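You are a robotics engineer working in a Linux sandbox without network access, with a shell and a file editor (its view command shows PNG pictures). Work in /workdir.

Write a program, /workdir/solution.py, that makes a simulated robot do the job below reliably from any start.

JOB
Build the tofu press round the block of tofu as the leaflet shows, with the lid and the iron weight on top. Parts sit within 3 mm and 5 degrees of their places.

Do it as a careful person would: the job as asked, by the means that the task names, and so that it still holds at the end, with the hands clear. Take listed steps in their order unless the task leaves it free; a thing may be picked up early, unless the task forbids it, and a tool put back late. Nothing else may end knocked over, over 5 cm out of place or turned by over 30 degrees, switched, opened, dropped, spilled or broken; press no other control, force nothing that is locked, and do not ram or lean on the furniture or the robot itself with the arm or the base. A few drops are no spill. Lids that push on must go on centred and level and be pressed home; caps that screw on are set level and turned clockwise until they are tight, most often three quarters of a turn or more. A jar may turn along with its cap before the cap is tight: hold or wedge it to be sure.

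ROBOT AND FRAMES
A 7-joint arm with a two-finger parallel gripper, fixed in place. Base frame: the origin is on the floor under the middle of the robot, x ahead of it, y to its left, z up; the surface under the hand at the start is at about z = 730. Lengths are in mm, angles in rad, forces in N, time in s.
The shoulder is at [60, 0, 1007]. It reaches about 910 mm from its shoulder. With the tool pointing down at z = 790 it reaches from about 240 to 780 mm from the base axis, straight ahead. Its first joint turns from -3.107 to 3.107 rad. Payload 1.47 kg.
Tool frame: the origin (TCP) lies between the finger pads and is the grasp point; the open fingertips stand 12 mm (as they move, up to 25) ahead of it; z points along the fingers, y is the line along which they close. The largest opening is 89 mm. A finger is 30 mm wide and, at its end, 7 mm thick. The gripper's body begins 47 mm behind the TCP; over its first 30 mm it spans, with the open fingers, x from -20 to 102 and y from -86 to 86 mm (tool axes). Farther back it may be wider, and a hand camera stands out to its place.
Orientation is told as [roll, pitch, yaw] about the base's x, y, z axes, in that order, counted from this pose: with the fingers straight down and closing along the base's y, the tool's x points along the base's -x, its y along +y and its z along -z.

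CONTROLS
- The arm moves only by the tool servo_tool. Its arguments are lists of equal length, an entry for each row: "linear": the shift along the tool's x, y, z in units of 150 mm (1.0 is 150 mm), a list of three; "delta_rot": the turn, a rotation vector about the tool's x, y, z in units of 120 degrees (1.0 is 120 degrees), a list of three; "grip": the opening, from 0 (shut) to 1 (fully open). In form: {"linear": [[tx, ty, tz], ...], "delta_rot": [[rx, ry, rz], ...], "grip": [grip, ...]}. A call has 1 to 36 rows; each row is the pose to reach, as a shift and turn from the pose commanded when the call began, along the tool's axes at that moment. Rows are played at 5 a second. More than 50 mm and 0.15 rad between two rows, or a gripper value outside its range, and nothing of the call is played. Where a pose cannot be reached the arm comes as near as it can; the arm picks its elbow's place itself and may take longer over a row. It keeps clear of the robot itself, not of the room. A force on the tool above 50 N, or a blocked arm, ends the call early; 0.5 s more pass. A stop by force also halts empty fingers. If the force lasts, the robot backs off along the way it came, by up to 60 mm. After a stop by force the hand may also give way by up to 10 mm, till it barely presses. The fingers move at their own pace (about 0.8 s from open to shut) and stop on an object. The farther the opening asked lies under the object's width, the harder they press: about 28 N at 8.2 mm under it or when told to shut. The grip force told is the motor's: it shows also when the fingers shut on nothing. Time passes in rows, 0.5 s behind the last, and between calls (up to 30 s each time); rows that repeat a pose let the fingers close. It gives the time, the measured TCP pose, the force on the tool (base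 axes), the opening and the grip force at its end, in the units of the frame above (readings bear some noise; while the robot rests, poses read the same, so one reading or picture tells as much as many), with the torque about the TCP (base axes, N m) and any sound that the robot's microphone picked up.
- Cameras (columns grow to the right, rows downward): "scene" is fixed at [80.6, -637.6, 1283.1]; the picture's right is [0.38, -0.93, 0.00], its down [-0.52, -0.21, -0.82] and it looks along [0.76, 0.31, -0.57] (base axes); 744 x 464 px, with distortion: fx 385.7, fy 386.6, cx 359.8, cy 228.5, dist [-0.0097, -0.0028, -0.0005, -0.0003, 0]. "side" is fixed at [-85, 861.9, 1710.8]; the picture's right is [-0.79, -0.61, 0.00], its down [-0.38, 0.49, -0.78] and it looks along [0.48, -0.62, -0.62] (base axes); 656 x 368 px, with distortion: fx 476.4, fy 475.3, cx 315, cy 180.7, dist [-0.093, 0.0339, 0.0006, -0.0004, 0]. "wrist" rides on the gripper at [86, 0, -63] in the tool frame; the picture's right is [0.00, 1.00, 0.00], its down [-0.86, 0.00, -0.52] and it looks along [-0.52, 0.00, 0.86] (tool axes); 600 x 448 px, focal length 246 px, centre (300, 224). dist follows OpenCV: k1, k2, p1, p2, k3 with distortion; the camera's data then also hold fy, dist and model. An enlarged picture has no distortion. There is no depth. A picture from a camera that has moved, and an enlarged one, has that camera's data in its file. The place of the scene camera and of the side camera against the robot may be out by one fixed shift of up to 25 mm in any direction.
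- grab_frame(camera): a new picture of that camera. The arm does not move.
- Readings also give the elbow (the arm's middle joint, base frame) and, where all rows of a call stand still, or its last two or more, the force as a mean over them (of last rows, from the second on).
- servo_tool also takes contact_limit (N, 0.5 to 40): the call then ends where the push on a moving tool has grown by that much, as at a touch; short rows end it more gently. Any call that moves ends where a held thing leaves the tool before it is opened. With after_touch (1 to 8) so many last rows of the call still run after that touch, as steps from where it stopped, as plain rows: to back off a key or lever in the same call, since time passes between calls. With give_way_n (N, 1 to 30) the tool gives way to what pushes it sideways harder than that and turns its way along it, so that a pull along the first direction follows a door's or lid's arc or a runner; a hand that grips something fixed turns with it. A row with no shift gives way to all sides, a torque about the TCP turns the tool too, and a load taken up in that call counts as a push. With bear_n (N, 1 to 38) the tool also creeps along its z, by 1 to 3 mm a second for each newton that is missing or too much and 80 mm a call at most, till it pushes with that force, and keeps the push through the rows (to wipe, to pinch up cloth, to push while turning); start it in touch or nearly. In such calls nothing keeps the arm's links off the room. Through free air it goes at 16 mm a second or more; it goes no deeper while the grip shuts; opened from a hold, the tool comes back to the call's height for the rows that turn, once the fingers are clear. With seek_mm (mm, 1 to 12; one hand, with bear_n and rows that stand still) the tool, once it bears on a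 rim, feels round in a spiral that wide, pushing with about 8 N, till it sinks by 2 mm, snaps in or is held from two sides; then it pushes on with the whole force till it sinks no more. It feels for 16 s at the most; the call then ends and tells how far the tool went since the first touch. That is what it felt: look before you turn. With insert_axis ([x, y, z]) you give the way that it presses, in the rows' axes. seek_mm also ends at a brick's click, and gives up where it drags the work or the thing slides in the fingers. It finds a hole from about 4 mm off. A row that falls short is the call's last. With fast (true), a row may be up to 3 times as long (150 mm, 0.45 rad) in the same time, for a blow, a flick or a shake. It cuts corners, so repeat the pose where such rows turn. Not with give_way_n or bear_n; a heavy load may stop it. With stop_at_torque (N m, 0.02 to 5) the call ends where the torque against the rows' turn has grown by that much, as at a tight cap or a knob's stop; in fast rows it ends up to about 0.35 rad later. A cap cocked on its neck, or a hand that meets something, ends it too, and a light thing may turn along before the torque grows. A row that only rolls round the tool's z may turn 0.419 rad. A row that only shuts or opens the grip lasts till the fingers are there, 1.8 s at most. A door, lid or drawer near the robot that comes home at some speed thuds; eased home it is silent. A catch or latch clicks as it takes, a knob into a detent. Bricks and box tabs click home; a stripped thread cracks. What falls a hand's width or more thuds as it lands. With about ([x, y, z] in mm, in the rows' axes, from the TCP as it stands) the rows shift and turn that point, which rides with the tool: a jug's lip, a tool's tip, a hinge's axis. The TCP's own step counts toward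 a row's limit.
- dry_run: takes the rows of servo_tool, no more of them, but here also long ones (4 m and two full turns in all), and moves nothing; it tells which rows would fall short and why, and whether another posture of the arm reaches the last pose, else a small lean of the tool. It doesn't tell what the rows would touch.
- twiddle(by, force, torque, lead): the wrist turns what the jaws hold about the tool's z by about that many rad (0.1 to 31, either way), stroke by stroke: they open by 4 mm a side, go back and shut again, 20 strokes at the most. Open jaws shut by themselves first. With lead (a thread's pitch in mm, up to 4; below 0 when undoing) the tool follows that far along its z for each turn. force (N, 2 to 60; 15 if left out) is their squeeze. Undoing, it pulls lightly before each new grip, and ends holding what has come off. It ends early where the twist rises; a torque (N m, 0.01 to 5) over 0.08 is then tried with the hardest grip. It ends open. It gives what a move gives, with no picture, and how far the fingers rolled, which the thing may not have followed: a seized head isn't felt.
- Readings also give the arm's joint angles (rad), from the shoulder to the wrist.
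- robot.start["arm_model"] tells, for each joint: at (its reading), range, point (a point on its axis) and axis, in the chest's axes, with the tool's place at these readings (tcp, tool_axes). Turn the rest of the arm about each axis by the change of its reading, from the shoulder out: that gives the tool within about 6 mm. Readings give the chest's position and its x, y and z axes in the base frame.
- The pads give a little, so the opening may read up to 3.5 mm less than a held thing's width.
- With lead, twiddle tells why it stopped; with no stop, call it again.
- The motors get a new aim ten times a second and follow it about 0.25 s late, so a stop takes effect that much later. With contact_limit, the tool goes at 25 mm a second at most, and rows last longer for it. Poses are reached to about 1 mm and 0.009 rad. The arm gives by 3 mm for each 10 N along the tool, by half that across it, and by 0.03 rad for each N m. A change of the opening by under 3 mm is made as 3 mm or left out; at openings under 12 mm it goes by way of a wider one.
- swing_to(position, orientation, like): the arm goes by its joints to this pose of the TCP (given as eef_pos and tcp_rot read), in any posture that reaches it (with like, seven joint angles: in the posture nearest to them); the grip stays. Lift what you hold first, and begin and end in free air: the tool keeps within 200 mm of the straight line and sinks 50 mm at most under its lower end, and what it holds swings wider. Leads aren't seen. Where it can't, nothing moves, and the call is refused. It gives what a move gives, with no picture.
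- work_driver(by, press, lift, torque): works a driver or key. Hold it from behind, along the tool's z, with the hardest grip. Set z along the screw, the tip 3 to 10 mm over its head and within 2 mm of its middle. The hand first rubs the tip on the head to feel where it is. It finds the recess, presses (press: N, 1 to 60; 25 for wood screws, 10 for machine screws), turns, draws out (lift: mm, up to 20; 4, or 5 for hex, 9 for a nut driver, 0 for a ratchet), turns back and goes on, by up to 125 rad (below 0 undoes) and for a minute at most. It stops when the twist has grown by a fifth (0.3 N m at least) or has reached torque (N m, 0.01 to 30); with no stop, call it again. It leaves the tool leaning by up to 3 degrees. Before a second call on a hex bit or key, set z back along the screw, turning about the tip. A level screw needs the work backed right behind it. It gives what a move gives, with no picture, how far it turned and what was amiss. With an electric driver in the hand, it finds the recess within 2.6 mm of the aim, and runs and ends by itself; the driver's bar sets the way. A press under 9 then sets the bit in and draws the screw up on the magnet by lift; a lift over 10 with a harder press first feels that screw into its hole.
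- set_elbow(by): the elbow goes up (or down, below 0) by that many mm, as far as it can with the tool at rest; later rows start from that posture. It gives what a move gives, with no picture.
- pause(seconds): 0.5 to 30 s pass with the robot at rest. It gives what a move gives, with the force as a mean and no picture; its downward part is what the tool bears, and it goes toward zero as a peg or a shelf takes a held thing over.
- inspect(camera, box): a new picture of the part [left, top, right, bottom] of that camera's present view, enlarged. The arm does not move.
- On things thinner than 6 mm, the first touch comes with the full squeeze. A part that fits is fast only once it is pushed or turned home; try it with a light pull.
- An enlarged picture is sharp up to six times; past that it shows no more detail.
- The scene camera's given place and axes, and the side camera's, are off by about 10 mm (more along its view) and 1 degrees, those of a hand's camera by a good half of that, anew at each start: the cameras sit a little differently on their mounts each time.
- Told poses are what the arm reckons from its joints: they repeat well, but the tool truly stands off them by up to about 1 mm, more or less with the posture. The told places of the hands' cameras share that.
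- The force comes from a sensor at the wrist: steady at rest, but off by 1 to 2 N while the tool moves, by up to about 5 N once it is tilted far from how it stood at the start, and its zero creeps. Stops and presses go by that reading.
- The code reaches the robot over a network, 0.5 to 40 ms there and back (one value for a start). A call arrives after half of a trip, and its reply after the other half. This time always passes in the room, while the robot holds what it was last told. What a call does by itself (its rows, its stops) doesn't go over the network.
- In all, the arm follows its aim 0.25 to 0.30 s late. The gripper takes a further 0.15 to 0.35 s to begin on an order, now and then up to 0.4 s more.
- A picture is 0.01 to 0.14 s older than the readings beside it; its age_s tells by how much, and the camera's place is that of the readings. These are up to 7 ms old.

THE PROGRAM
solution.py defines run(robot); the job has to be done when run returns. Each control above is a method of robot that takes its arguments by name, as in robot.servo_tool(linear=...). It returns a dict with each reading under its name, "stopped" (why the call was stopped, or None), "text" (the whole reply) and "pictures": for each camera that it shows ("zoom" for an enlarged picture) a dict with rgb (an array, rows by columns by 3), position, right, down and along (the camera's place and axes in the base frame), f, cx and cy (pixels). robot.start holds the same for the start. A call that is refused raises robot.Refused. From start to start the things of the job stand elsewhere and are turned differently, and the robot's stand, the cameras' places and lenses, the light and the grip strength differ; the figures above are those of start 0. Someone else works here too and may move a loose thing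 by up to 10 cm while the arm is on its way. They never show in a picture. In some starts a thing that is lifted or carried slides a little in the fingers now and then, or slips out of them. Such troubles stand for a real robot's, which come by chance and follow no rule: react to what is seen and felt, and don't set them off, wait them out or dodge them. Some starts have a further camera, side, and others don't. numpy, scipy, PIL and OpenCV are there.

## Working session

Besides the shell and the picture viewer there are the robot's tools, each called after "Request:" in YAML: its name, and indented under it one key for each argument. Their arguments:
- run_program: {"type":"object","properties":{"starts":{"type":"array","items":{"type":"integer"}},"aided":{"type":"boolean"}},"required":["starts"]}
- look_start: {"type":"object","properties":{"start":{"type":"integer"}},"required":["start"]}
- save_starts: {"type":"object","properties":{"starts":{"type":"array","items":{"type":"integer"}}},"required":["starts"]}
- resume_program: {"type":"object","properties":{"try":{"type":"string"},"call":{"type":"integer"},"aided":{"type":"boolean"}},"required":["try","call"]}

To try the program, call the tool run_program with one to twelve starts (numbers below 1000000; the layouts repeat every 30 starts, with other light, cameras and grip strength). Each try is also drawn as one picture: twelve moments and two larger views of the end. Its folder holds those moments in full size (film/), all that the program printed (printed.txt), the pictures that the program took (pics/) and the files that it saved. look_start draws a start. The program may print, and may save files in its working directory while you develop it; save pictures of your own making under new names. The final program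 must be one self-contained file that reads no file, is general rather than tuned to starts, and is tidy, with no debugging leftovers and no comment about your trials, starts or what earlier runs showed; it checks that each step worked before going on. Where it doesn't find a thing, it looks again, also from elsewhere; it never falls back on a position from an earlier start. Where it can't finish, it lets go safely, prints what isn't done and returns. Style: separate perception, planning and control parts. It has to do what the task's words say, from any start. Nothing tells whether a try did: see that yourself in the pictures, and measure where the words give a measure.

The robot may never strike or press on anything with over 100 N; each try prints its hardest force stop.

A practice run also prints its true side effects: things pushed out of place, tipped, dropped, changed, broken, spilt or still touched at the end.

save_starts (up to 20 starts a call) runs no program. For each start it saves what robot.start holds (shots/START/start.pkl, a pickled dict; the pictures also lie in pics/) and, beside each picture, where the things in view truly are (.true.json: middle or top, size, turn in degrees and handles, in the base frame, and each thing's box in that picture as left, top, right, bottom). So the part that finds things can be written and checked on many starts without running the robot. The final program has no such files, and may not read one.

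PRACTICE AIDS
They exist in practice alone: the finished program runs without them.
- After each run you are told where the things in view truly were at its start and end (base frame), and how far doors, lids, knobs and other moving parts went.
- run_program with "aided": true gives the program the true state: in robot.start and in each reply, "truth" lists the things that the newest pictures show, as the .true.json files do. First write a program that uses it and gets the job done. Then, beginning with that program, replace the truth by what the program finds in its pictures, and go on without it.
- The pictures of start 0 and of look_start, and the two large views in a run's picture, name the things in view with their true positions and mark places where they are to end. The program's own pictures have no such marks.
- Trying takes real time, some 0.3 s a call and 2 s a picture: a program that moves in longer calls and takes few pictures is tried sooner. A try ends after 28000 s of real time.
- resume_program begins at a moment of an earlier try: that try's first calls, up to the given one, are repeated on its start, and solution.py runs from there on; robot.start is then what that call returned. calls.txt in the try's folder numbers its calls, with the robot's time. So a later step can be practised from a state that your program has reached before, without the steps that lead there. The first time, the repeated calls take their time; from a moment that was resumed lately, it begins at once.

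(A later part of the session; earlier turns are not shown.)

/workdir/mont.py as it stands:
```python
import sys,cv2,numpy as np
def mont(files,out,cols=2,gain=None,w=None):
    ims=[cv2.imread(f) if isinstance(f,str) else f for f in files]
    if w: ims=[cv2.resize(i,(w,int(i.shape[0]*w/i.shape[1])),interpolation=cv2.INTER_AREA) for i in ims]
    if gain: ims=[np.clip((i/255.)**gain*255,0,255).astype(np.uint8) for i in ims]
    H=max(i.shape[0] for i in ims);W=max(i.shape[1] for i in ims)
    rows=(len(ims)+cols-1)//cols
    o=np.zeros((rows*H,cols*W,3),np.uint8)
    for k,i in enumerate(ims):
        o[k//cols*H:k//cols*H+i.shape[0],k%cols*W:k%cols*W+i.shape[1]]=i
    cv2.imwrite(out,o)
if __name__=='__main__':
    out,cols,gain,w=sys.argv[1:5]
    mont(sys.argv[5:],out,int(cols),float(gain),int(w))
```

View /workdir/pics/sf.png

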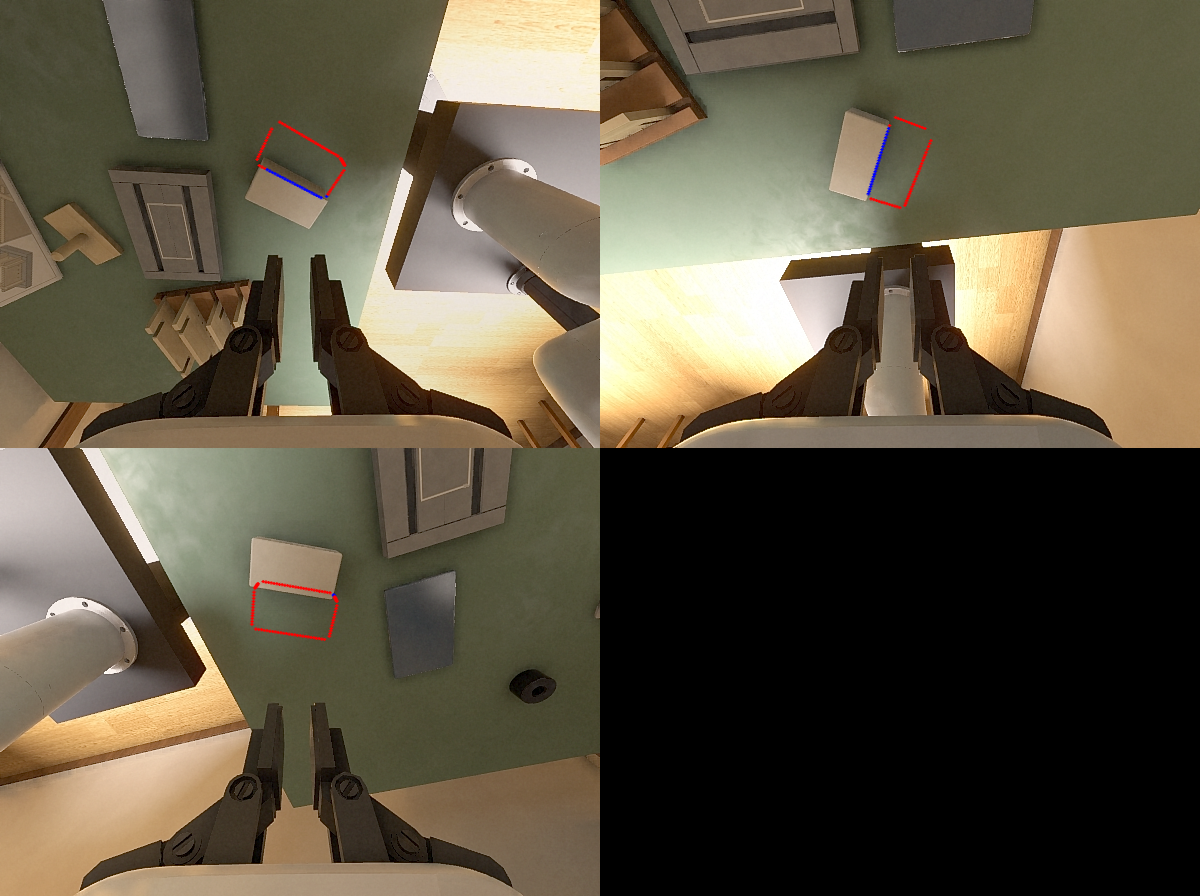

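```bash
cd /workdir && wc -l parts/*.py && cat parts/45_scene.py
```

```text
  115 parts/10_geometry.py
  211 parts/20_models.py
  195 parts/30_fit.py
  128 parts/40_find.py
  353 parts/45_scene.py
   80 parts/50_kin.py
  126 parts/55_grips.py
  222 parts/60_plan.py
  147 parts/70_arm.py
  408 parts/80_job.py
 1985 total
# =============================================================================
# Perception: what is where
# =============================================================================

ON_TABLE = (12, 12, 1.0, FIXED, FIXED, 0.15)
STANDING = (12, 12, 2.5, 0.003, 0.003, 0.15)
LOOSE = (12, 12, 10, 0.15, 0.15, 0.15)
UNCALIBRATED = (12, 12, 12, 0.03, 0.03, 0.15)
BUILT_IN = (3, 3, 1.2, 0.003, 0.003, 0.03)
SEATED = (3, 3, 2, 0.02, 0.03, 0.05)
ON_SLAB = (4, 4, 0.7, 0.005, 0.005, 0.05)
UNMOVED = (0.3, 0.2, 1, 0.002, 0.005, 0.005)
UNDER_WALLS = (0.7, 0.7, 0.4, FIXED, FIXED, 0.004)
WIDE_REACHES = (10, 6, 3, 1.5, 1.5)
NEAR_REACHES = (5, 3, 1.5, 1.5)
SLIDES = [(sink, swing) for swing in (0, -7, 7) for sink in (0, 4, 9, 14)]

# The ways a part may lie, the usual one first: (roll in degrees, height over the table).
BOARD_RESTS = ((0, 8), (0, 0), (90, 0), (110, 0), (70, 0), (90, 20), (50, 10), (28, 10), (75, 26), (0, 24), (90, 80))
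RESTS = {
    TOFU: ((0, 4), (0, 26), (90, 4)),
    LONG: BOARD_RESTS,
    SHORT: BOARD_RESTS,
    LID: ((0, 0), (0, 16), (0, 74), (0, 96), (110, 0)),
    RING: ((0, 0), (0, 12), (0, 26), (0, 90), (90, 0)),
}


class Part:
    """A part of the press: where it is, and the places on the slab that it may take."""

    def __init__(self, shape, places):
        self.shape, self.places = shape, places
        self.name = shape.name
        self.pose = None
        self.place = None
        self.failed_grips = []

    def corners(self):
        return self.shape.corners(self.pose)


def looks_right(shape, colour):
    """Whether a colour, taken against the slab's grey, can be that of the part."""
    bright, red, blue = colour
    if shape is RING:
        return bright < -0.5
    if shape is TOFU:
        return bright > 0.45 and red < 0.14 or bright > -0.6 and red > -0.04 and 0.06 < red - blue < 0.42
    if shape is LID:
        return bright > -0.9 and red > 0.0 and red - blue > 0.12
    return bright > -0.9 and red > -0.08


def face_points(shape, pose):
    """Points spread over the part's upper face."""
    up = np.argmax(np.abs(pose[2, :3]))
    spread = [np.linspace(-0.33, 0.33, 4) if k != up else [0.5 * np.sign(pose[2, up])] for k in range(3)]
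    return carry(pose, np.array(list(itertools.product(*spread))) * shape.size - Z * shape.size[2] / 2)


def middle_of(shape, pose):
    return carry(pose, -Z * shape.size[2] / 2)


def levelled(pose, z=None):
    return level(pose[0, 3], pose[1, 3], pose[2, 3] if z is None else z, yaw_of(pose))


def facing(pose, like):
    """The pose of a symmetric thing, or that pose turned end for end, whichever is nearer to another."""
    return pose @ turn(Z, np.pi * (pose[:3, 0] @ like[:3, 0] < 0))


def is_home(shape, pose, goal, slack=1.0):
    """Whether a part is in its place, with some margin left for what the pictures cannot tell."""
    miss = (middle_of(shape, pose) - middle_of(shape, goal)) / slack
    angle = (tilt_of(pose) if shape is RING else gap(facing(pose, goal), goal)[1]) / slack
    return np.hypot(*miss[:2]) < (1.8 if shape is RING else 2.2) and -4.5 < miss[2] < 2.3 and angle < deg(1.6 if shape in BOARDS else 3.5)


def area_round(pose, reach):
    return [(centre - reach, centre + reach) for centre in pose[:2, 3]]


class Scene:
    def __init__(self):
        self.mount = NOMINAL_MOUNT
        self.table = TABLE_Z
        self.slab = self.rack = self.leaflet = self.grey = None
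        self.spots = []
        wall, lid = LONG.size[2] - GROOVE_DEPTH, TOFU_HEIGHT + LID_THICKNESS
        self.tofu = Part(TOFU, [shift(z=TOFU_HEIGHT)])
        grooves = [shift(0, s * GROOVE_Y, wall) for s in (-1, 1)]
        slots = [level(s * SLOT_X, 0, wall, deg(90)) for s in (-1, 1)]
        self.boards = [Part(LONG, grooves), Part(LONG, grooves), Part(SHORT, slots), Part(SHORT, slots)]
        self.lid = Part(LID, [shift(z=lid)])
        self.ring = Part(RING, [shift(z=lid + RING_HEIGHT)])
        self.parts = [self.tofu, *self.boards, self.lid, self.ring]
        self.racked = [(board, place) for board, (_, place) in zip(self.boards, RACK_PLACES)]
        self.press_lost = False

    def placed(self):
        return [part for part in self.parts if part.place is not None]

    def loose(self):
        return [part for part in self.parts if part.place is None]

    def missing(self):
        return ["slab"] * self.press_lost + [part.name for part in self.parts if part.pose is None]

    def free_places(self, part):
        taken = [other.place for other in self.placed()]
        return [place for place in part.places if not any(place is t for t in taken)]

    def set_slab(self, pose):
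        """The parts that are built in move with the slab."""
        for part in self.placed():
            part.pose = pose @ inverse(self.slab) @ part.pose
        self.slab = pose

    def boxes(self, without=(), grow=0.0):
        """Everything known that stands on the table."""
        things = [(SLAB, self.slab), (RACK, self.rack)] + [(p.shape, p.pose) for p in self.parts if p not in without]
        boxes = [b for shape, pose in things if pose is not None and shape not in without
                 for b in shape.boxes(pose, grow)]
        if self.leaflet is not None:
            sheet = self.leaflet @ rigid(np.c_[X, np.cross(LEAFLET_UP, X), LEAFLET_UP])
            boxes.append((sheet @ shift(0, 20, 150), np.array([210, 22, 150]) + grow))
        return boxes

    def press(self):
        """The slab with the parts that are built in, as one shape."""
        members = [(part.shape, inverse(self.slab) @ part.pose) for part in self.placed()]
        return joined("press", SLAB.size, [(SLAB, np.eye(4)), *members])

    # ---- following things from picture to picture

    def track(self, part, views, guess=None, reaches=WIDE_REACHES):
        """Fits a part near where it was last seen. A rigid part is taken as upright if that fits as well."""
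        guess = part.pose if guess is None else guess
        blockers = self.boxes([part], 1.5)
        fit = fit_shape(part.shape, guess, views, self.mount, LOOSE, blockers, reaches)
        if part.shape is not TOFU and min(tilt_of(guess), tilt_of(fit.pose)) < deg(4):
            start = levelled(guess if tilt_of(guess) < deg(4) else fit.pose)
            upright = fit_shape(part.shape, start, views, self.mount, STANDING, blockers, reaches)
            if upright.score > fit.score - 0.04:
                return upright
        return fit

    def track_held(self, part, view, grip):
        """Fits a part between the pads, where it can only slide and swing.

        Tofu is as narrow as the grip. The lid's edges are easily taken for those
        of the walls behind it, so it counts as unmoved unless a slide fits far better.
        """
        shape = make_tofu(view.opening) if part.shape is TOFU else part.shape
        pose = view.tool @ inverse(grip.squared(inverse(part.pose) @ view.tool))
        across = view.tool[:3, 1]
        up = max(pose[:3, :3].T, key=lambda axis: abs(axis[2]) - abs(axis @ across))
        up = up * np.sign(up[2])
        pads = rigid(np.c_[np.cross(across, up), across, up], carry(view.tool, Z * (fingertip(view.opening) - 10)))
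        held = inverse(pads) @ pose
        model = joined(shape.name, shape.size, [(shape, held)])
        freedom = (5, 1.2, 4, grip.play, 0.08, 0.1 if shape is LID else grip.play + 0.008)
        blockers, best = self.boxes([part], 1.0), None
        for sink, swing in SLIDES:
            guess = pads @ turn(Y, deg(swing)) @ shift(z=-sink)
            fit = fit_shape(model, guess, [view], self.mount, freedom, blockers, (6, 3, 1.5, 1.5))
            if fit.seen > 15 and (best is None or fit.score > best.score + 0.02):
                best = fit
            if best and best.score > 0.72 and gap(pads, best.pose)[0] < 2.5:
                break
        if best and shape is LID:
            unmoved = fit_shape(model, pads, [view], self.mount, UNMOVED, blockers, (1.5, 1.5))
            best = unmoved if unmoved.score > best.score - 0.15 else best
        if best:
            best.pose = best.pose @ held
        return best

    def track_press(self, views):
        """Fits the slab with what is built on it, then by itself, since the walls may lean a little.

        Returns whether it is about where it was.
        """
        anchor = levelled(self.slab, self.table + SLAB_HEIGHT)
        fit = fit_shape(self.press(), self.slab, views, self.mount, BUILT_IN,
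                        self.boxes([SLAB, *self.placed()], 2.0), NEAR_REACHES, anchor=anchor)
        found = fit.score >= (0.5 if len(views) == 1 else 0.45)
        if found:
            self.set_slab(fit.pose)
            alone = fit_shape(SLAB, self.slab, views, self.mount, UNDER_WALLS, self.boxes([SLAB], 1.0), (2, 1.5))
            if alone.score > 0.6:
                self.slab = alone.pose
        return found

    # ---- calibrating

    def sight_slab(self, view, area):
        """Where the slab seems to be in one view, before the camera is calibrated."""
        fits = self.search(TableMap([view], self.mount, area), SLAB, shift(z=SLAB_HEIGHT), np.pi, UNCALIBRATED, count=2)
        return next((fit for fit in fits if fit.seen > 100 and fit.score > 0.36), None)

    def spot_slab(self, views):
        fits = [fit for fit in (self.sight_slab(view, WORK_AREA) for view in views) if fit]
        if fits:
            self.slab = levelled(max(fits, key=lambda fit: fit.score * min(fit.seen, 250)).pose, TABLE_Z + SLAB_HEIGHT)
        return bool(fits)

    def calibrate(self, close_views, wide_views):
        """Finds how the hand camera sits on its mount, and the table's height, from views of the slab."""
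        sightings = [(view, self.sight_slab(view, area_round(self.slab, 160))) for view in close_views]
        sightings = [(view, facing(fit.pose, self.slab)) for view, fit in sightings if fit and fit.score > 0.55]
        if len(sightings) < 4:
            return False
        views, poses = zip(*sightings)
        mount, slab, error = hand_eye(views, poses, self.slab)
        fit = fit_shape(SLAB, slab, [*views, *wide_views], mount, (20, 20, 0.2, FIXED, FIXED, 0.1), (),
                        (3, 2, 1.5, 1.5), (3, 3, 3, 0.006, 0.006, 0.006))
        if error > 1.0 or fit.score < 0.3:
            return False
        self.slab, self.mount, self.table = fit.pose, fit.mount, fit.pose[2, 3] - SLAB_HEIGHT
        middle = np.array([(x, y, 0) for x in range(-45, 46, 15) for y in (-18, -8, 8, 18)])
        self.grey = surface_colour(carry(self.slab, middle), views, self.mount)
        return True

    # ---- searching

    def search(self, table_map, shape, rest, sweep, freedom=ON_TABLE, without=(), count=3):
        """Fits of the likeliest places of a shape, the best first."""
        blockers = self.boxes([shape, *without], 1.5)
        fits = [fit_shape(shape, guess, table_map.views, self.mount, freedom, blockers, (8, 4, 2, 1.5))
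                for guess in table_map.candidates(shape, raised(rest, self.table), sweep, count)]
        return sorted((fit for fit in fits if fit.seen > 15), key=lambda fit: -fit.score)

    def find_press(self, table_map):
        """Finds the slab again, with what is built on it."""
        fits = self.search(table_map, self.press(), shift(z=SLAB_HEIGHT), 2 * np.pi, without=[SLAB, *self.placed()])
        if not fits or fits[0].score < 0.45:
            return False
        self.set_slab(facing(fits[0].pose, self.slab))
        return True

    def find_leaflet(self, table_map):
        fits = self.search(table_map, LEAFLET, np.eye(4), 2 * np.pi)
        if fits and fits[0].score > 0.35:
            self.leaflet = fits[0].pose

    def find_rack(self, table_map):
        """Finds the rack, with the boards that last stood in it."""
        members = [(RACK, np.eye(4))] + [(board.shape, place) for board, place in self.racked]
        fits = self.search(table_map, joined(RACK.name, RACK.size, members), shift(z=RACK.size[2]), 2 * np.pi,
                           without=[RACK, *self.boards])
        if fits and fits[0].score > 0.42:
            self.rack = fits[0].pose
            for board, place in self.racked:
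                if board.pose is None:
                    board.pose = self.rack @ place

    def is_plausible(self, part, pose, views):
        """Whether the part can lie there: over the table, not inside another thing, and in its own colour."""
        shape = part.shape
        points = np.vstack([face_points(shape, pose), middle_of(shape, pose)])
        if depth_inside(points, self.boxes([part, RACK])) > 2.5 or shape.corners(pose)[:, 2].min() < self.table - 6:
            return False
        colour = surface_colour(points[:-1], views, self.mount, self.boxes([part]))
        return colour is not None and looks_right(shape, colour - self.grey)

    def find_part(self, part, table_map):
        """Tries the ways that the part may lie and takes the best fit; a good upright one ends the search."""
        shape, views, best = part.shape, table_map.views, None
        least = 0.52 if shape in BOARDS else 0.42
        for roll, height in RESTS[shape]:
            sweep = 2 * np.pi if roll else np.pi * (shape is not RING)
            freedom = LOOSE if roll or height > 8 or shape is TOFU else STANDING
            for fit in self.search(table_map, shape, shape.lying(deg(roll), height), sweep, freedom, [part], 6):
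                if fit.score > (best.score + 0.02 if best else least) and self.is_plausible(part, fit.pose, views):
                    best = fit
            if best and best.score > least + 0.1 and tilt_of(best.pose) < deg(10):
                break
        if best is None:
            return False
        flips = (0, np.pi) if shape in BOARDS else (0,)
        guesses = [best.pose @ about(-Z * shape.size[2] / 2, turn(X, flip)) for flip in flips]
        part.pose = max((self.track(part, views, guess, NEAR_REACHES) for guess in guesses), key=lambda f: f.score).pose
        part.failed_grips = []
        return True

    def find_missing(self, table_map):
        """Searches for everything whose place is not known."""
        if self.press_lost:
            self.press_lost = not self.find_press(table_map)
        if self.leaflet is None:
            self.find_leaflet(table_map)
        if self.rack is None:
            self.find_rack(table_map)
        for part in self.loose():
            if part.pose is None:
                self.find_part(part, table_map)

    def forget_moved(self, views, centre, held=None):
        """Follows what has been pushed a little near a place, and forgets where the things that have gone were."""
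        def near(pose):
            return pose is not None and np.hypot(*(pose - centre)[:2, 3]) < 260

        if near(self.slab):
            self.press_lost = not self.track_press(views)
        loose = [part for part in self.loose() if part is not held and part.pose is not None]
        if near(self.rack):
            places = [(part, inverse(self.rack) @ part.pose) for part in loose if part.shape in BOARDS]
            self.racked = [(b, place) for b, place in places if tilt_of(place) < 0.1 and np.abs(place[:3, 3]).max() < 85]
            fit = fit_shape(RACK, self.rack, views, self.mount, ON_TABLE, self.boxes([RACK], 1.5), WIDE_REACHES)
            self.rack = fit.pose if fit.score > 0.4 else None
        for part in loose:
            if near(part.pose):
                fit = self.track(part, views)
                if fit.seen > 15:
                    part.pose = fit.pose if fit.score > 0.5 and self.is_plausible(part, fit.pose, views) else None

    # ---- judging

    def adopt(self, part):
        """Counts a loose part as built in if it sits in one of its free places."""
        for place in self.free_places(part):
            if is_home(part.shape, part.pose, self.slab @ place):
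                part.place, part.pose = place, facing(self.slab @ place, part.pose)
                return True
        return False

    def track_seated(self, part, views):
        """Fits a part that should be in the press. Returns whether the views show it."""
        fit = fit_shape(part.shape, part.pose, views, self.mount, SEATED, self.boxes([part], 1.0), NEAR_REACHES)
        if fit.score >= 0.45:
            part.pose = fit.pose
        return fit.score >= 0.45

    def tofu_miss(self, views):
        """How far the tofu on the slab lies from its place, or None if the views do not show it."""
        tofu, home = self.tofu, self.slab @ self.tofu.place
        best = None
        for guess in (tofu.pose, *(home @ shift(x) for x in (0, -10, 10, -20, 20, -30, 30))):
            fit = fit_shape(TOFU, guess, views, self.mount, ON_SLAB, self.boxes([tofu], 1.0), (6, 3, 1.5, 1.5))
            if fit.score > (best.score if best else 0.55):
                best = fit
            if fit.score > 0.8:
                break
        if best is None:
            return None
        tofu.pose = levelled(best.pose, home[2, 3])
        return (tofu.pose - home)[:3, 3]

    def confirm(self, part, views):
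        return self.track_press(views) and self.track_seated(part, views) and self.adopt(part)
```

```bash
cd /workdir && ls; ls runs 2>/dev/null | tail -5; ls dev; cat mk.sh; cat dev/lib.py
```

```text
cl
dev
lg
mk.sh
mont.py
parts
parts_old
pics
runs
shots
sm
solution.py
st.py
st2.py
start0
037_start7
038_start0
038_start19
038_start4
038_start9
base0.py
cal0.py
cal9.pkl
drop.py
ed.py
hook.py
lib.py
mkseat.py
model.py
mounts.pkl
nudge_test.py
pick1.py
rec.py
seat_state.py
seat_test.py
sf.py
survey.py
t1.py
t10.py
t11.py
t12.py
t13.py
t14.py
t15.py
t16.py
t17.py
t18.py
t19.py
t2.py
t20.py
t21.py
t22.py
t23.py
t3.py
t4.py
t5.py
t6.py
t7.py
t8.py
t9.py
tr.py
vis0.py
x1.py
#!/bin/bash
# mk.sh [final]
cd /workdir
python3 - "$@" <<'P'
import glob,sys
s='\n\n\n'.join(open(f).read().strip('\n') for f in sorted(glob.glob('parts/*.py')))+'\n'
if 'final' not in sys.argv: s+=open('dev/hook.py').read()
for a in sys.argv[1:]:
    if a!='final': s+=open(a).read()
compile(s,'solution.py','exec');open('solution.py','w').write(s)
P
import glob,pickle,sys,time
for _f in sorted(glob.glob('/workdir/parts/[1-6]*.py')): exec(compile(open(_f).read(),_f,'exec'))
from mont import mont
np.set_printoptions(precision=3,suppress=True,linewidth=200)
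def draw(view,mount,items,blockers=(),k=1,gam=.7):
    im=cv2.resize((255*(view.rgb[...,::-1]/255.)**gam).astype(np.uint8),None,fx=k,fy=k,interpolation=cv2.INTER_CUBIC)
    for shape,pose in items:
        e=Edges(view,mount,shape,pose,blockers)
        if len(e)<1: continue
        e.search(1.5);m,s=e.misses(mount,pose,1.2)
        for p,q in zip(e.pixels,s):
            cv2.circle(im,tuple(np.round(((p+.5)*k-.5)*16).astype(int).tolist()),16,(255,0,0) if q>.5 else (0,0,255),-1,cv2.LINE_AA,4)
    return im
def show(T): return '[%.2f %.2f %.2f] yaw %.2f tilt %.2f'%(*T[:3,3],np.degrees(yaw_of(T)),np.degrees(tilt_of(T)))
def edge_stats(shape,pose,views,mount,blockers=()):
    """mean outward miss per straight edge group"""
    out={}
    for v in views:
        e=Edges(v,mount,shape,pose,blockers)
        if len(e)<6: continue
        e.search(2);m,s=e.misses(mount,pose,1.0);J=e.jacobian(mount,pose)[:,:3]
        for p,mm,ss,j in zip(e.points,m,s,J):
            if ss<.2: continue
            i=np.argmin(np.linalg.norm(shape.samples[:,:3]-p,axis=1));t=abs(shape.samples[i,3:6]);q=abs(shape.samples[i,:3])
            if max(t)>.99999 and shape is not RING and np.hypot(*q[:2])>12:
                ax=int(np.argmax(t));key=tuple('*' if a==ax else round(float(q[a]),1) for a in range(3));d=np.sign(p)*(np.arange(3)!=ax)*[1,1,0]
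            else: key=('r',round(float(np.hypot(*q[:2])),1),round(float(q[2]),1) if t[2]<.5 else '*');d=p*[1,1,0]
            out.setdefault(key,[]).append(mm*np.sign(j@d))
    for k,v in sorted(out.items(),key=str): print('   ',k,len(v),'%.2f +- %.2f'%(np.median(v),np.std(v)))
def load(run):
    L=pickle.load(open(glob.glob(f'/workdir/runs/{run}/log.pkl')[-1],'rb'))
    for l in L:
        l['pic']['rgb']=cv2.imdecode(l['pic'].pop('png'),1);l['view']=View(l['pic'],l['width'])
    return L
def truths(L):
    T={}
    for l in L:
        g={}
        for t in l['truth'] or []: g.setdefault(t['name'].split()[0],[]).append(t)
        for k,v in g.items():
            if len(v)>len(T.get(k,[])): T[k]=v
    return T
def truepose(t): return level(t['centre'][0],t['centre'][1],t['foot_top_z'][1],deg(t['yaw']))
def load2(run):
    D=pickle.load(open(glob.glob(f'/workdir/runs/{run}/log.pkl')[-1],'rb'))
    for l in D['pics']:
        l['pic']['rgb']=cv2.imdecode(l['pic'].pop('png'),1);l['view']=View(l['pic'],l['width'])
    S={s.name:s for s in (SLAB,TOFU,LONG,SHORT,LID,RING,LEAFLET)}
    for f in D['fits']:
        f['V']=[D['pics'][i]['view'] for i in f['views']]
        if f['samples'] is None: f['shape']=S[f['name']]
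        else: s=Shape(f['name'],1,1,1);s.samples=f['samples'];s.solids=f['solids'];f['shape']=s
    return D['pics'],D['fits']
```

```bash
cd /workdir && cat parts/80_job.py
```

```text
# =============================================================================
# The job
# =============================================================================

SURVEY = ((-30, 90), (-330, 90), (-250, 270), (30, 270), (330, 270), (250, 90))
SLAB_VIEWS = ((90, -25, 290), (130, 10, 230), (180, 0, 290), (270, -25, 290), (270, 30, 270))
SURVEY_HEIGHT = 1100.0
CARRY_HEIGHT = 118.0
LOOKING_OPENING = 14.0
TOFU_SQUEEZE = 7.0
LIGHT_TOUCH = 2.0
MAX_MOVES = 60


class Job:
    def __init__(self, robot):
        self.arm = Arm(robot)
        self.scene = Scene()
        self.planner = Planner(self.scene, self.arm.kinematics)
        self.surveyed = False
        self.part = self.grip = self.purpose = self.grasp = None
        self.holding, self.unloaded, self.mishaps = False, 0.0, 0

    # ---- moving

    def fingers_hold(self):
        """Whether the part is between the fingers. Tofu is held so lightly that its weight has to tell."""
        arm, width = self.arm, self.grip.width
        if self.part.shape is TOFU:
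            return arm.reading["grasp_force"] > 0.8 or self.unloaded - arm.force[2] > 1.8
        return arm.reading["grasp_force"] > 1.5 and -5 < arm.width - width < 6

    def felt(self, stopped):
        """Follows the held part through a move, and notices when it is gone."""
        if self.holding:
            self.part.pose = self.arm.pose @ inverse(self.grasp)
            if not self.fingers_hold():
                self.arm.settle()
            if not self.fingers_hold():
                self.holding = False
                raise Trouble(f"the {self.part.name} slipped out of the fingers")
        return stopped

    def follow(self, path, **options):
        stopped = self.felt(self.arm.follow(path, **options))
        if stopped:
            raise Trouble(f"a move was {stopped}")

    def go(self, target):
        path = self.planner.route(self.arm.aim, target, self.arm.opening, self.part if self.holding else None)
        if path is None:
            raise Trouble("there is no clear way")
        self.follow(path)

    def creep(self, target, limit):
        """A short straight move that ends at a touch. Returns whether there was one."""
        arm, before = self.arm, self.arm.force
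        stopped = self.felt(arm.follow(arm.kinematics.path(arm.aim, target, 5), contact_limit=limit))
        return bool(stopped) or np.linalg.norm(arm.force - before) > limit

    def rise(self, height):
        if height > 1:
            self.follow(self.planner.rise(self.arm.aim, height))

    # ---- looking

    def look(self, shape, pose, margin=12.0):
        return self.arm.close_up(shape.corners(pose), self.scene.mount, margin)

    def wide_view(self):
        view = self.arm.picture()
        if self.holding:
            view.load = self.part.shape.boxes(view.tool @ inverse(self.grasp), 4.0)
        return view

    def stand_back(self):
        """Rises for wide views. Empty fingers are then nearly shut, so that they hide the least."""
        self.rise(self.scene.table + 220 - self.arm.pose[2, 3])
        if not self.holding:
            self.arm.opening = LOOKING_OPENING

    def survey(self, nudge=0.0):
        """Wide views of the whole table."""
        arm, views = self.arm, []
        self.stand_back()
        self.follow(self.planner.rise(arm.aim, max(SURVEY_HEIGHT - arm.pose[2, 3], 1), 30))
        for y, yaw in SURVEY:
            pose = self.planner.pulled_in(tool_pose((540 + nudge, y, SURVEY_HEIGHT - abs(nudge)), deg(yaw + nudge / 4)))
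            if self.surveyed or not arm.swing(pose):
                self.go(pose)
            self.surveyed = True
            views.append(self.wide_view())
        return views

    def views_round(self, pose, distance=340):
        """Three views of a place on the table, from different sides."""
        self.stand_back()
        point, views = np.r_[pose[:2, 3], self.scene.table + 40], []
        for yaw in np.arctan2(point[1], point[0]) + deg([100, 180, 260]):
            self.go(self.planner.pulled_in(view_pose(point, yaw, 0, distance, 0.5 if self.holding else 0.25)))
            views.append(self.wide_view())
        return views

    def calibrate(self):
        """Finds the slab, and with it the camera's mount. Returns the map of the table."""
        scene = self.scene
        for nudge in (0, 60, -60):
            wide_views, close_views = self.survey(nudge), []
            if scene.spot_slab(wide_views):
                for yaw, pitch, distance in SLAB_VIEWS:
                    self.go(self.planner.pulled_in(view_pose(scene.slab[:3, 3], deg(yaw), deg(pitch), distance)))
                    close_views.append(self.look(SLAB, scene.slab, 25))
                if scene.calibrate(close_views, wide_views):
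                    return TableMap(wide_views, scene.mount)
        raise Stuck("the slab was not found")

    def search_on(self):
        """Surveys the table anew for as long as something has no known place."""
        scene = self.scene
        for nudge in (60, -60, 0):
            if scene.missing():
                scene.find_missing(TableMap(self.survey(nudge), scene.mount))
        if scene.missing():
            raise Stuck(f"the {scene.missing()[0]} was not found")

    def take_stock(self, pose):
        """Looks afresh at everything round a place where something went amiss."""
        views = self.views_round(pose)
        self.scene.forget_moved(views, pose, self.part if self.holding else None)
        self.scene.find_missing(TableMap(views, self.scene.mount, area_round(pose, 250)))
        self.search_on()

    def sight(self, part, views):
        """Fits a loose part afresh; if it lies askew, to the earlier views as well."""
        views.append(self.look(part.shape, part.pose, 20))
        fit = self.scene.track(part, views[-1:])
        if fit.score < 0.55:
            raise Trouble(f"the {part.name} is not where it was")
        if tilt_of(fit.pose) > deg(10) and len(views) > 1:
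            fit = self.scene.track(part, views, fit.pose, NEAR_REACHES)
        part.pose = fit.pose

    def sight_held(self):
        """Finds how the part lies between the fingers. Returns whether it was made out."""
        part = self.part
        view = self.look(part.shape, part.pose)
        self.felt(None)
        fit = self.scene.track_held(part, view, self.grip)
        if fit is None or fit.score < 0.4:
            return False
        part.pose, self.grasp = fit.pose, inverse(fit.pose) @ view.tool
        return True

    def sight_press(self):
        return self.scene.track_press([self.look(SLAB, self.scene.slab)])

    # ---- taking and letting go

    def approach(self, part, grip):
        """Brings the open fingers round a part, looking at it on the way."""
        self.arm.opening, views = grip.opening, []
        for distance in (120, 50, 18)[:2 + grip.shallow]:
            self.go(self.planner.pulled_in(backed(grip.tool(part), distance), 3))
            self.sight(part, views)
        if not self.arm.kinematics.reaches(grip.tool(part), 0.0):
            raise Trouble(f"the {part.name} lies farther off than it seemed")
        if self.creep(grip.tool(part), 3.0) and gap(self.arm.pose, grip.tool(part))[0] > 3.5:
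            raise Trouble(f"the fingers met something on their way to the {part.name}")

    def take(self):
        arm, part, grip = self.arm, self.part, self.grip
        part.failed_grips.append(grip.pose)
        self.approach(part, grip)
        self.unloaded = arm.force[2]
        if arm.grip(grip.width - TOFU_SQUEEZE if part.shape is TOFU else 0):
            arm.grip(arm.opening)
        if not self.fingers_hold():
            raise Trouble(f"the {part.name} is not between the fingers")
        part.failed_grips.pop()
        part.pose, grip.settle = part.pose @ grip.settle, np.eye(4)
        self.holding, self.grasp, self.mishaps = True, inverse(part.pose) @ arm.pose, 0

    def lift(self):
        self.rise(self.scene.table + CARRY_HEIGHT - self.part.corners()[:, 2].min())
        self.sight_held()

    def release(self):
        """Opens the fingers and draws them back the way they came."""
        self.holding = False
        self.arm.let_go(self.grip.parting)
        self.creep(self.planner.pulled_in(backed(self.arm.aim, 30), 1), 8.0)
        self.rise(45)

    def drag(self):
        """Slides the tofu nearer. Where it only shifts in the fingers, the move goes on."""
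        arm = self.arm
        end = self.planner.best_drag(self.part, self.grip, self.grasp)[1]
        for _ in range(0 if end is None else 8):
            stopped = arm.follow(arm.kinematics.path(arm.aim, end, 8, inverse(self.grasp)), contact_limit=8.0)
            self.part.pose = arm.pose @ inverse(self.grasp)
            if not stopped or "left the tool" not in stopped or not self.fingers_hold():
                break
        self.release()

    def set_down(self):
        """Sets the held part on a bare spot of the table, from where it can be taken with a better grip."""
        rest = self.planner.best_rest(self.part, self.grip, self.grasp)[1]
        if rest is None:
            raise Stuck(f"there is no place to set the {self.part.name} down")
        self.go(self.planner.pulled_in(raised(rest, 90) @ self.grasp))
        for height in (30, 8):
            self.sight_held()
            self.creep(raised(rest, height) @ self.grasp, 3.0)
        self.felt(self.arm.lower(self.arm.aim, 16, LIGHT_TOUCH))
        self.release()
        self.part.pose = rest

    # ---- building in

    def line_up(self, choice, height):
        """Holds the part at a height over its place, as the pictures of both show it."""
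        for _ in range(4):
            if self.creep(raised(self.planner.goal(*choice), height) @ self.grasp, 3.0):
                return False
            if not (self.sight_held() and self.sight_press()):
                return False
            distance, angle = gap(self.part.pose, raised(self.planner.goal(*choice), height))
            if distance < 2.0 and angle < 0.012:
                return True
        return distance < 3.0 and angle < 0.025

    def seat(self, choice, beside):
        """Lowers the part till it bears, wiggling it if it catches, and looks whether it is home."""
        arm, part, goal, handling = self.arm, self.part, self.planner.goal(*choice), HANDLING[self.part.shape]
        foot = -Z * (SLOT_DEPTH if part.shape is SHORT else part.shape.size[2])
        miss = carry(goal, foot) + beside - carry(part.pose, foot)
        top = rigid(arm.aim[:3, :3], arm.pose[:3, 3] + miss * (1, 1, 0))
        floor = top[2, 3] + miss[2] - handling.overshoot
        self.felt(arm.lower(top, top[2, 3] - floor, LIGHT_TOUCH))
        for radius in (1.8, 2.4):
            if part.shape is not TOFU and arm.pose[2, 3] > top[2, 3] - 11:
                self.felt(arm.wiggle(radius, 2.5))
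        if part.shape in BOARDS or arm.pose[2, 3] > floor + 3:
            self.felt(arm.lower(arm.aim, max(arm.pose[2, 3] - floor, 1.5), handling.push))
        if part.shape in (LID, RING) and is_home(part.shape, part.pose, goal):
            return True
        return self.sight_held() and self.sight_press() and is_home(part.shape, part.pose, self.planner.goal(*choice))

    def insert(self):
        """Puts the held part into its place. Returns False if that cannot be done with this grip.

        A part that stays caught is tried again a little toward its lower side.
        """
        part, hovers, beside = self.part, HANDLING[self.part.shape].hovers, np.zeros(3)
        for _ in range(5):
            choice = self.planner.best_place(part, self.grip, self.grasp)[1]
            if choice is None:
                break
            self.go(self.planner.pulled_in(raised(self.planner.goal(*choice), hovers[0] + 25) @ self.grasp, 3))
            if not self.sight_press():
                self.take_stock(self.scene.slab)
            elif all(self.line_up(choice, height) for height in hovers):
                if self.seat(choice, beside):
                    self.release()
                    return True
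                if part.shape is not TOFU and tilt_of(part.pose) > deg(1):
                    beside += 1.3 * unit(part.pose[:3, 2] * (1, 1, 0))
            self.lift()
        return False

    def check(self, part):
        """Looks whether the part that was let go sits in its place; if in doubt, from other sides too."""
        scene = self.scene
        views = [self.look(SLAB, scene.slab)]
        if not scene.confirm(part, views) and not scene.confirm(part, views + self.views_round(scene.slab, 260)):
            raise Trouble(f"the {part.name} does not sit in its place")

    def sight_tofu(self):
        """Looks straight down into the press; if in doubt, from other sides too. Returns the tofu's miss."""
        scene = self.scene
        self.rise(scene.table + 150 - self.arm.pose[2, 3])
        self.go(self.planner.overhead_view(scene.tofu.pose, 160))
        views = [self.look(SLAB, scene.slab)]
        if not scene.track_press(views):
            self.take_stock(scene.slab)
            views = self.views_round(scene.slab, 260)
        miss = scene.tofu_miss(views)
        return scene.tofu_miss(views + self.views_round(scene.slab, 260)) if miss is None else miss

    def nudge_tofu(self, move):
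        """Draws the shut fingertips over the tofu's top, so that it slides with them."""
        arm, tool = self.arm, self.planner.best_touch(self.scene.tofu)[1]
        if tool is None:
            raise Stuck("the tofu cannot be reached to centre it")
        arm.opening = 0
        self.go(raised(tool, 45))
        if not self.creep(tool, 3.0):
            arm.lower(arm.aim, 12, LIGHT_TOUCH)
            arm.rub(np.outer(np.clip(np.arange(-4, 13) / 10, 0, 1), move), 3.5)
        self.rise(50)

    def centre_tofu(self):
        """Sees to it that the tofu lies in the middle, clear of where the boards go down.

        It gives a little before it follows the fingers; how much, each nudge tells.
        """
        tofu, give, way = self.scene.tofu, 2.8, NONE
        for allowed in (1.7, 1.2, 1.4, 1.6, 1.8, 2.2, 2.6):
            miss = self.sight_tofu()
            if miss is None:
                tofu.place = tofu.pose = None
                raise Trouble("the tofu is no longer on the slab")
            if np.linalg.norm(miss) < allowed:
                return
            give, way = np.clip(give - 0.8 * miss @ way, 1.0, 6.0), -unit(miss)
            self.nudge_tofu(give * way - miss)
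        raise Trouble("the tofu is not in the middle")

    def inspect_press(self):
        """A last look from all sides, with the hand clear."""
        scene = self.scene
        views = self.views_round(scene.slab, 280)
        scene.track_press(views)
        for part in (*scene.boards, scene.ring):
            if not (scene.track_seated(part, views) and is_home(part.shape, part.pose, scene.slab @ part.place, 1.35)):
                part.place = None
                raise Stuck(f"the {part.name} has left its place")

    # ---- the order of work

    def choose(self):
        """The next part in the leaflet's order, and how to grip it; of two like boards, the easier one."""
        loose = self.scene.loose()
        plans = [(*self.planner.plan(part), part) for part in loose if part.shape is loose[0].shape]
        _, self.grip, self.purpose, self.part = min(plans, key=lambda plan: plan[0])
        if self.grip is None:
            raise Stuck(f"the {self.part.name} cannot be gripped where it lies")

    def move(self):
        """Takes the next part, unless one is still in the fingers, and brings it a step on."""
        if not self.holding:
            self.search_on()
            if self.scene.tofu.place is not None and self.scene.lid.place is None:
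                self.centre_tofu()
            self.choose()
            self.take()
        if self.purpose == DRAG:
            self.drag()
            return
        self.lift()
        if self.purpose == INSERT and self.mishaps < 4 and self.insert():
            self.check(self.part)
        else:
            self.purpose = REST
            self.set_down()

    def recover(self):
        """After a mishap with empty fingers: draws back and finds out where things are now."""
        if self.arm.opening < self.grip.parting:
            self.arm.grip(self.grip.parting)
        self.creep(self.planner.pulled_in(backed(self.arm.aim, 40), 1), 10.0)
        self.take_stock(self.scene.slab if self.part.pose is None else self.part.pose)
        self.scene.adopt(self.part)

    def build(self):
        scene = self.scene
        table_map = self.calibrate()
        scene.spots = table_map.bare_spots(scene.table, scene.grey)
        scene.find_missing(table_map)
        self.search_on()
        unsure = False
        for _ in range(MAX_MOVES):
            try:
                if unsure:
                    self.recover()
                    unsure = False
                if not scene.loose():
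                    self.inspect_press()
                    return
                self.move()
            except Trouble as trouble:
                print(f"Trying again: {trouble}.")
                self.mishaps += 1
                unsure = not self.holding
        raise Stuck("too many tries failed")

    def give_up(self):
        """Leaves the hand empty and clear of the table."""
        arm = self.arm
        with contextlib.suppress(Trouble, Stuck):
            if self.holding and self.purpose != DRAG:
                self.lift()
                self.set_down()
        with contextlib.suppress(Trouble):
            if self.holding:
                arm.follow(arm.kinematics.path(arm.aim, raised(arm.aim, -350), 5), contact_limit=3.0)
                self.release()
            arm.follow(self.planner.rise(arm.aim, 100))


def run(robot):
    job = Job(robot)
    try:
        job.build()
        print("Done: the press is built, with the lid and the weight on top.")
    except (Stuck, Trouble) as reason:
        job.give_up()
        print(f"Not done, because {reason}. Not in place:", ", ".join(part.name for part in job.scene.loose()))
```

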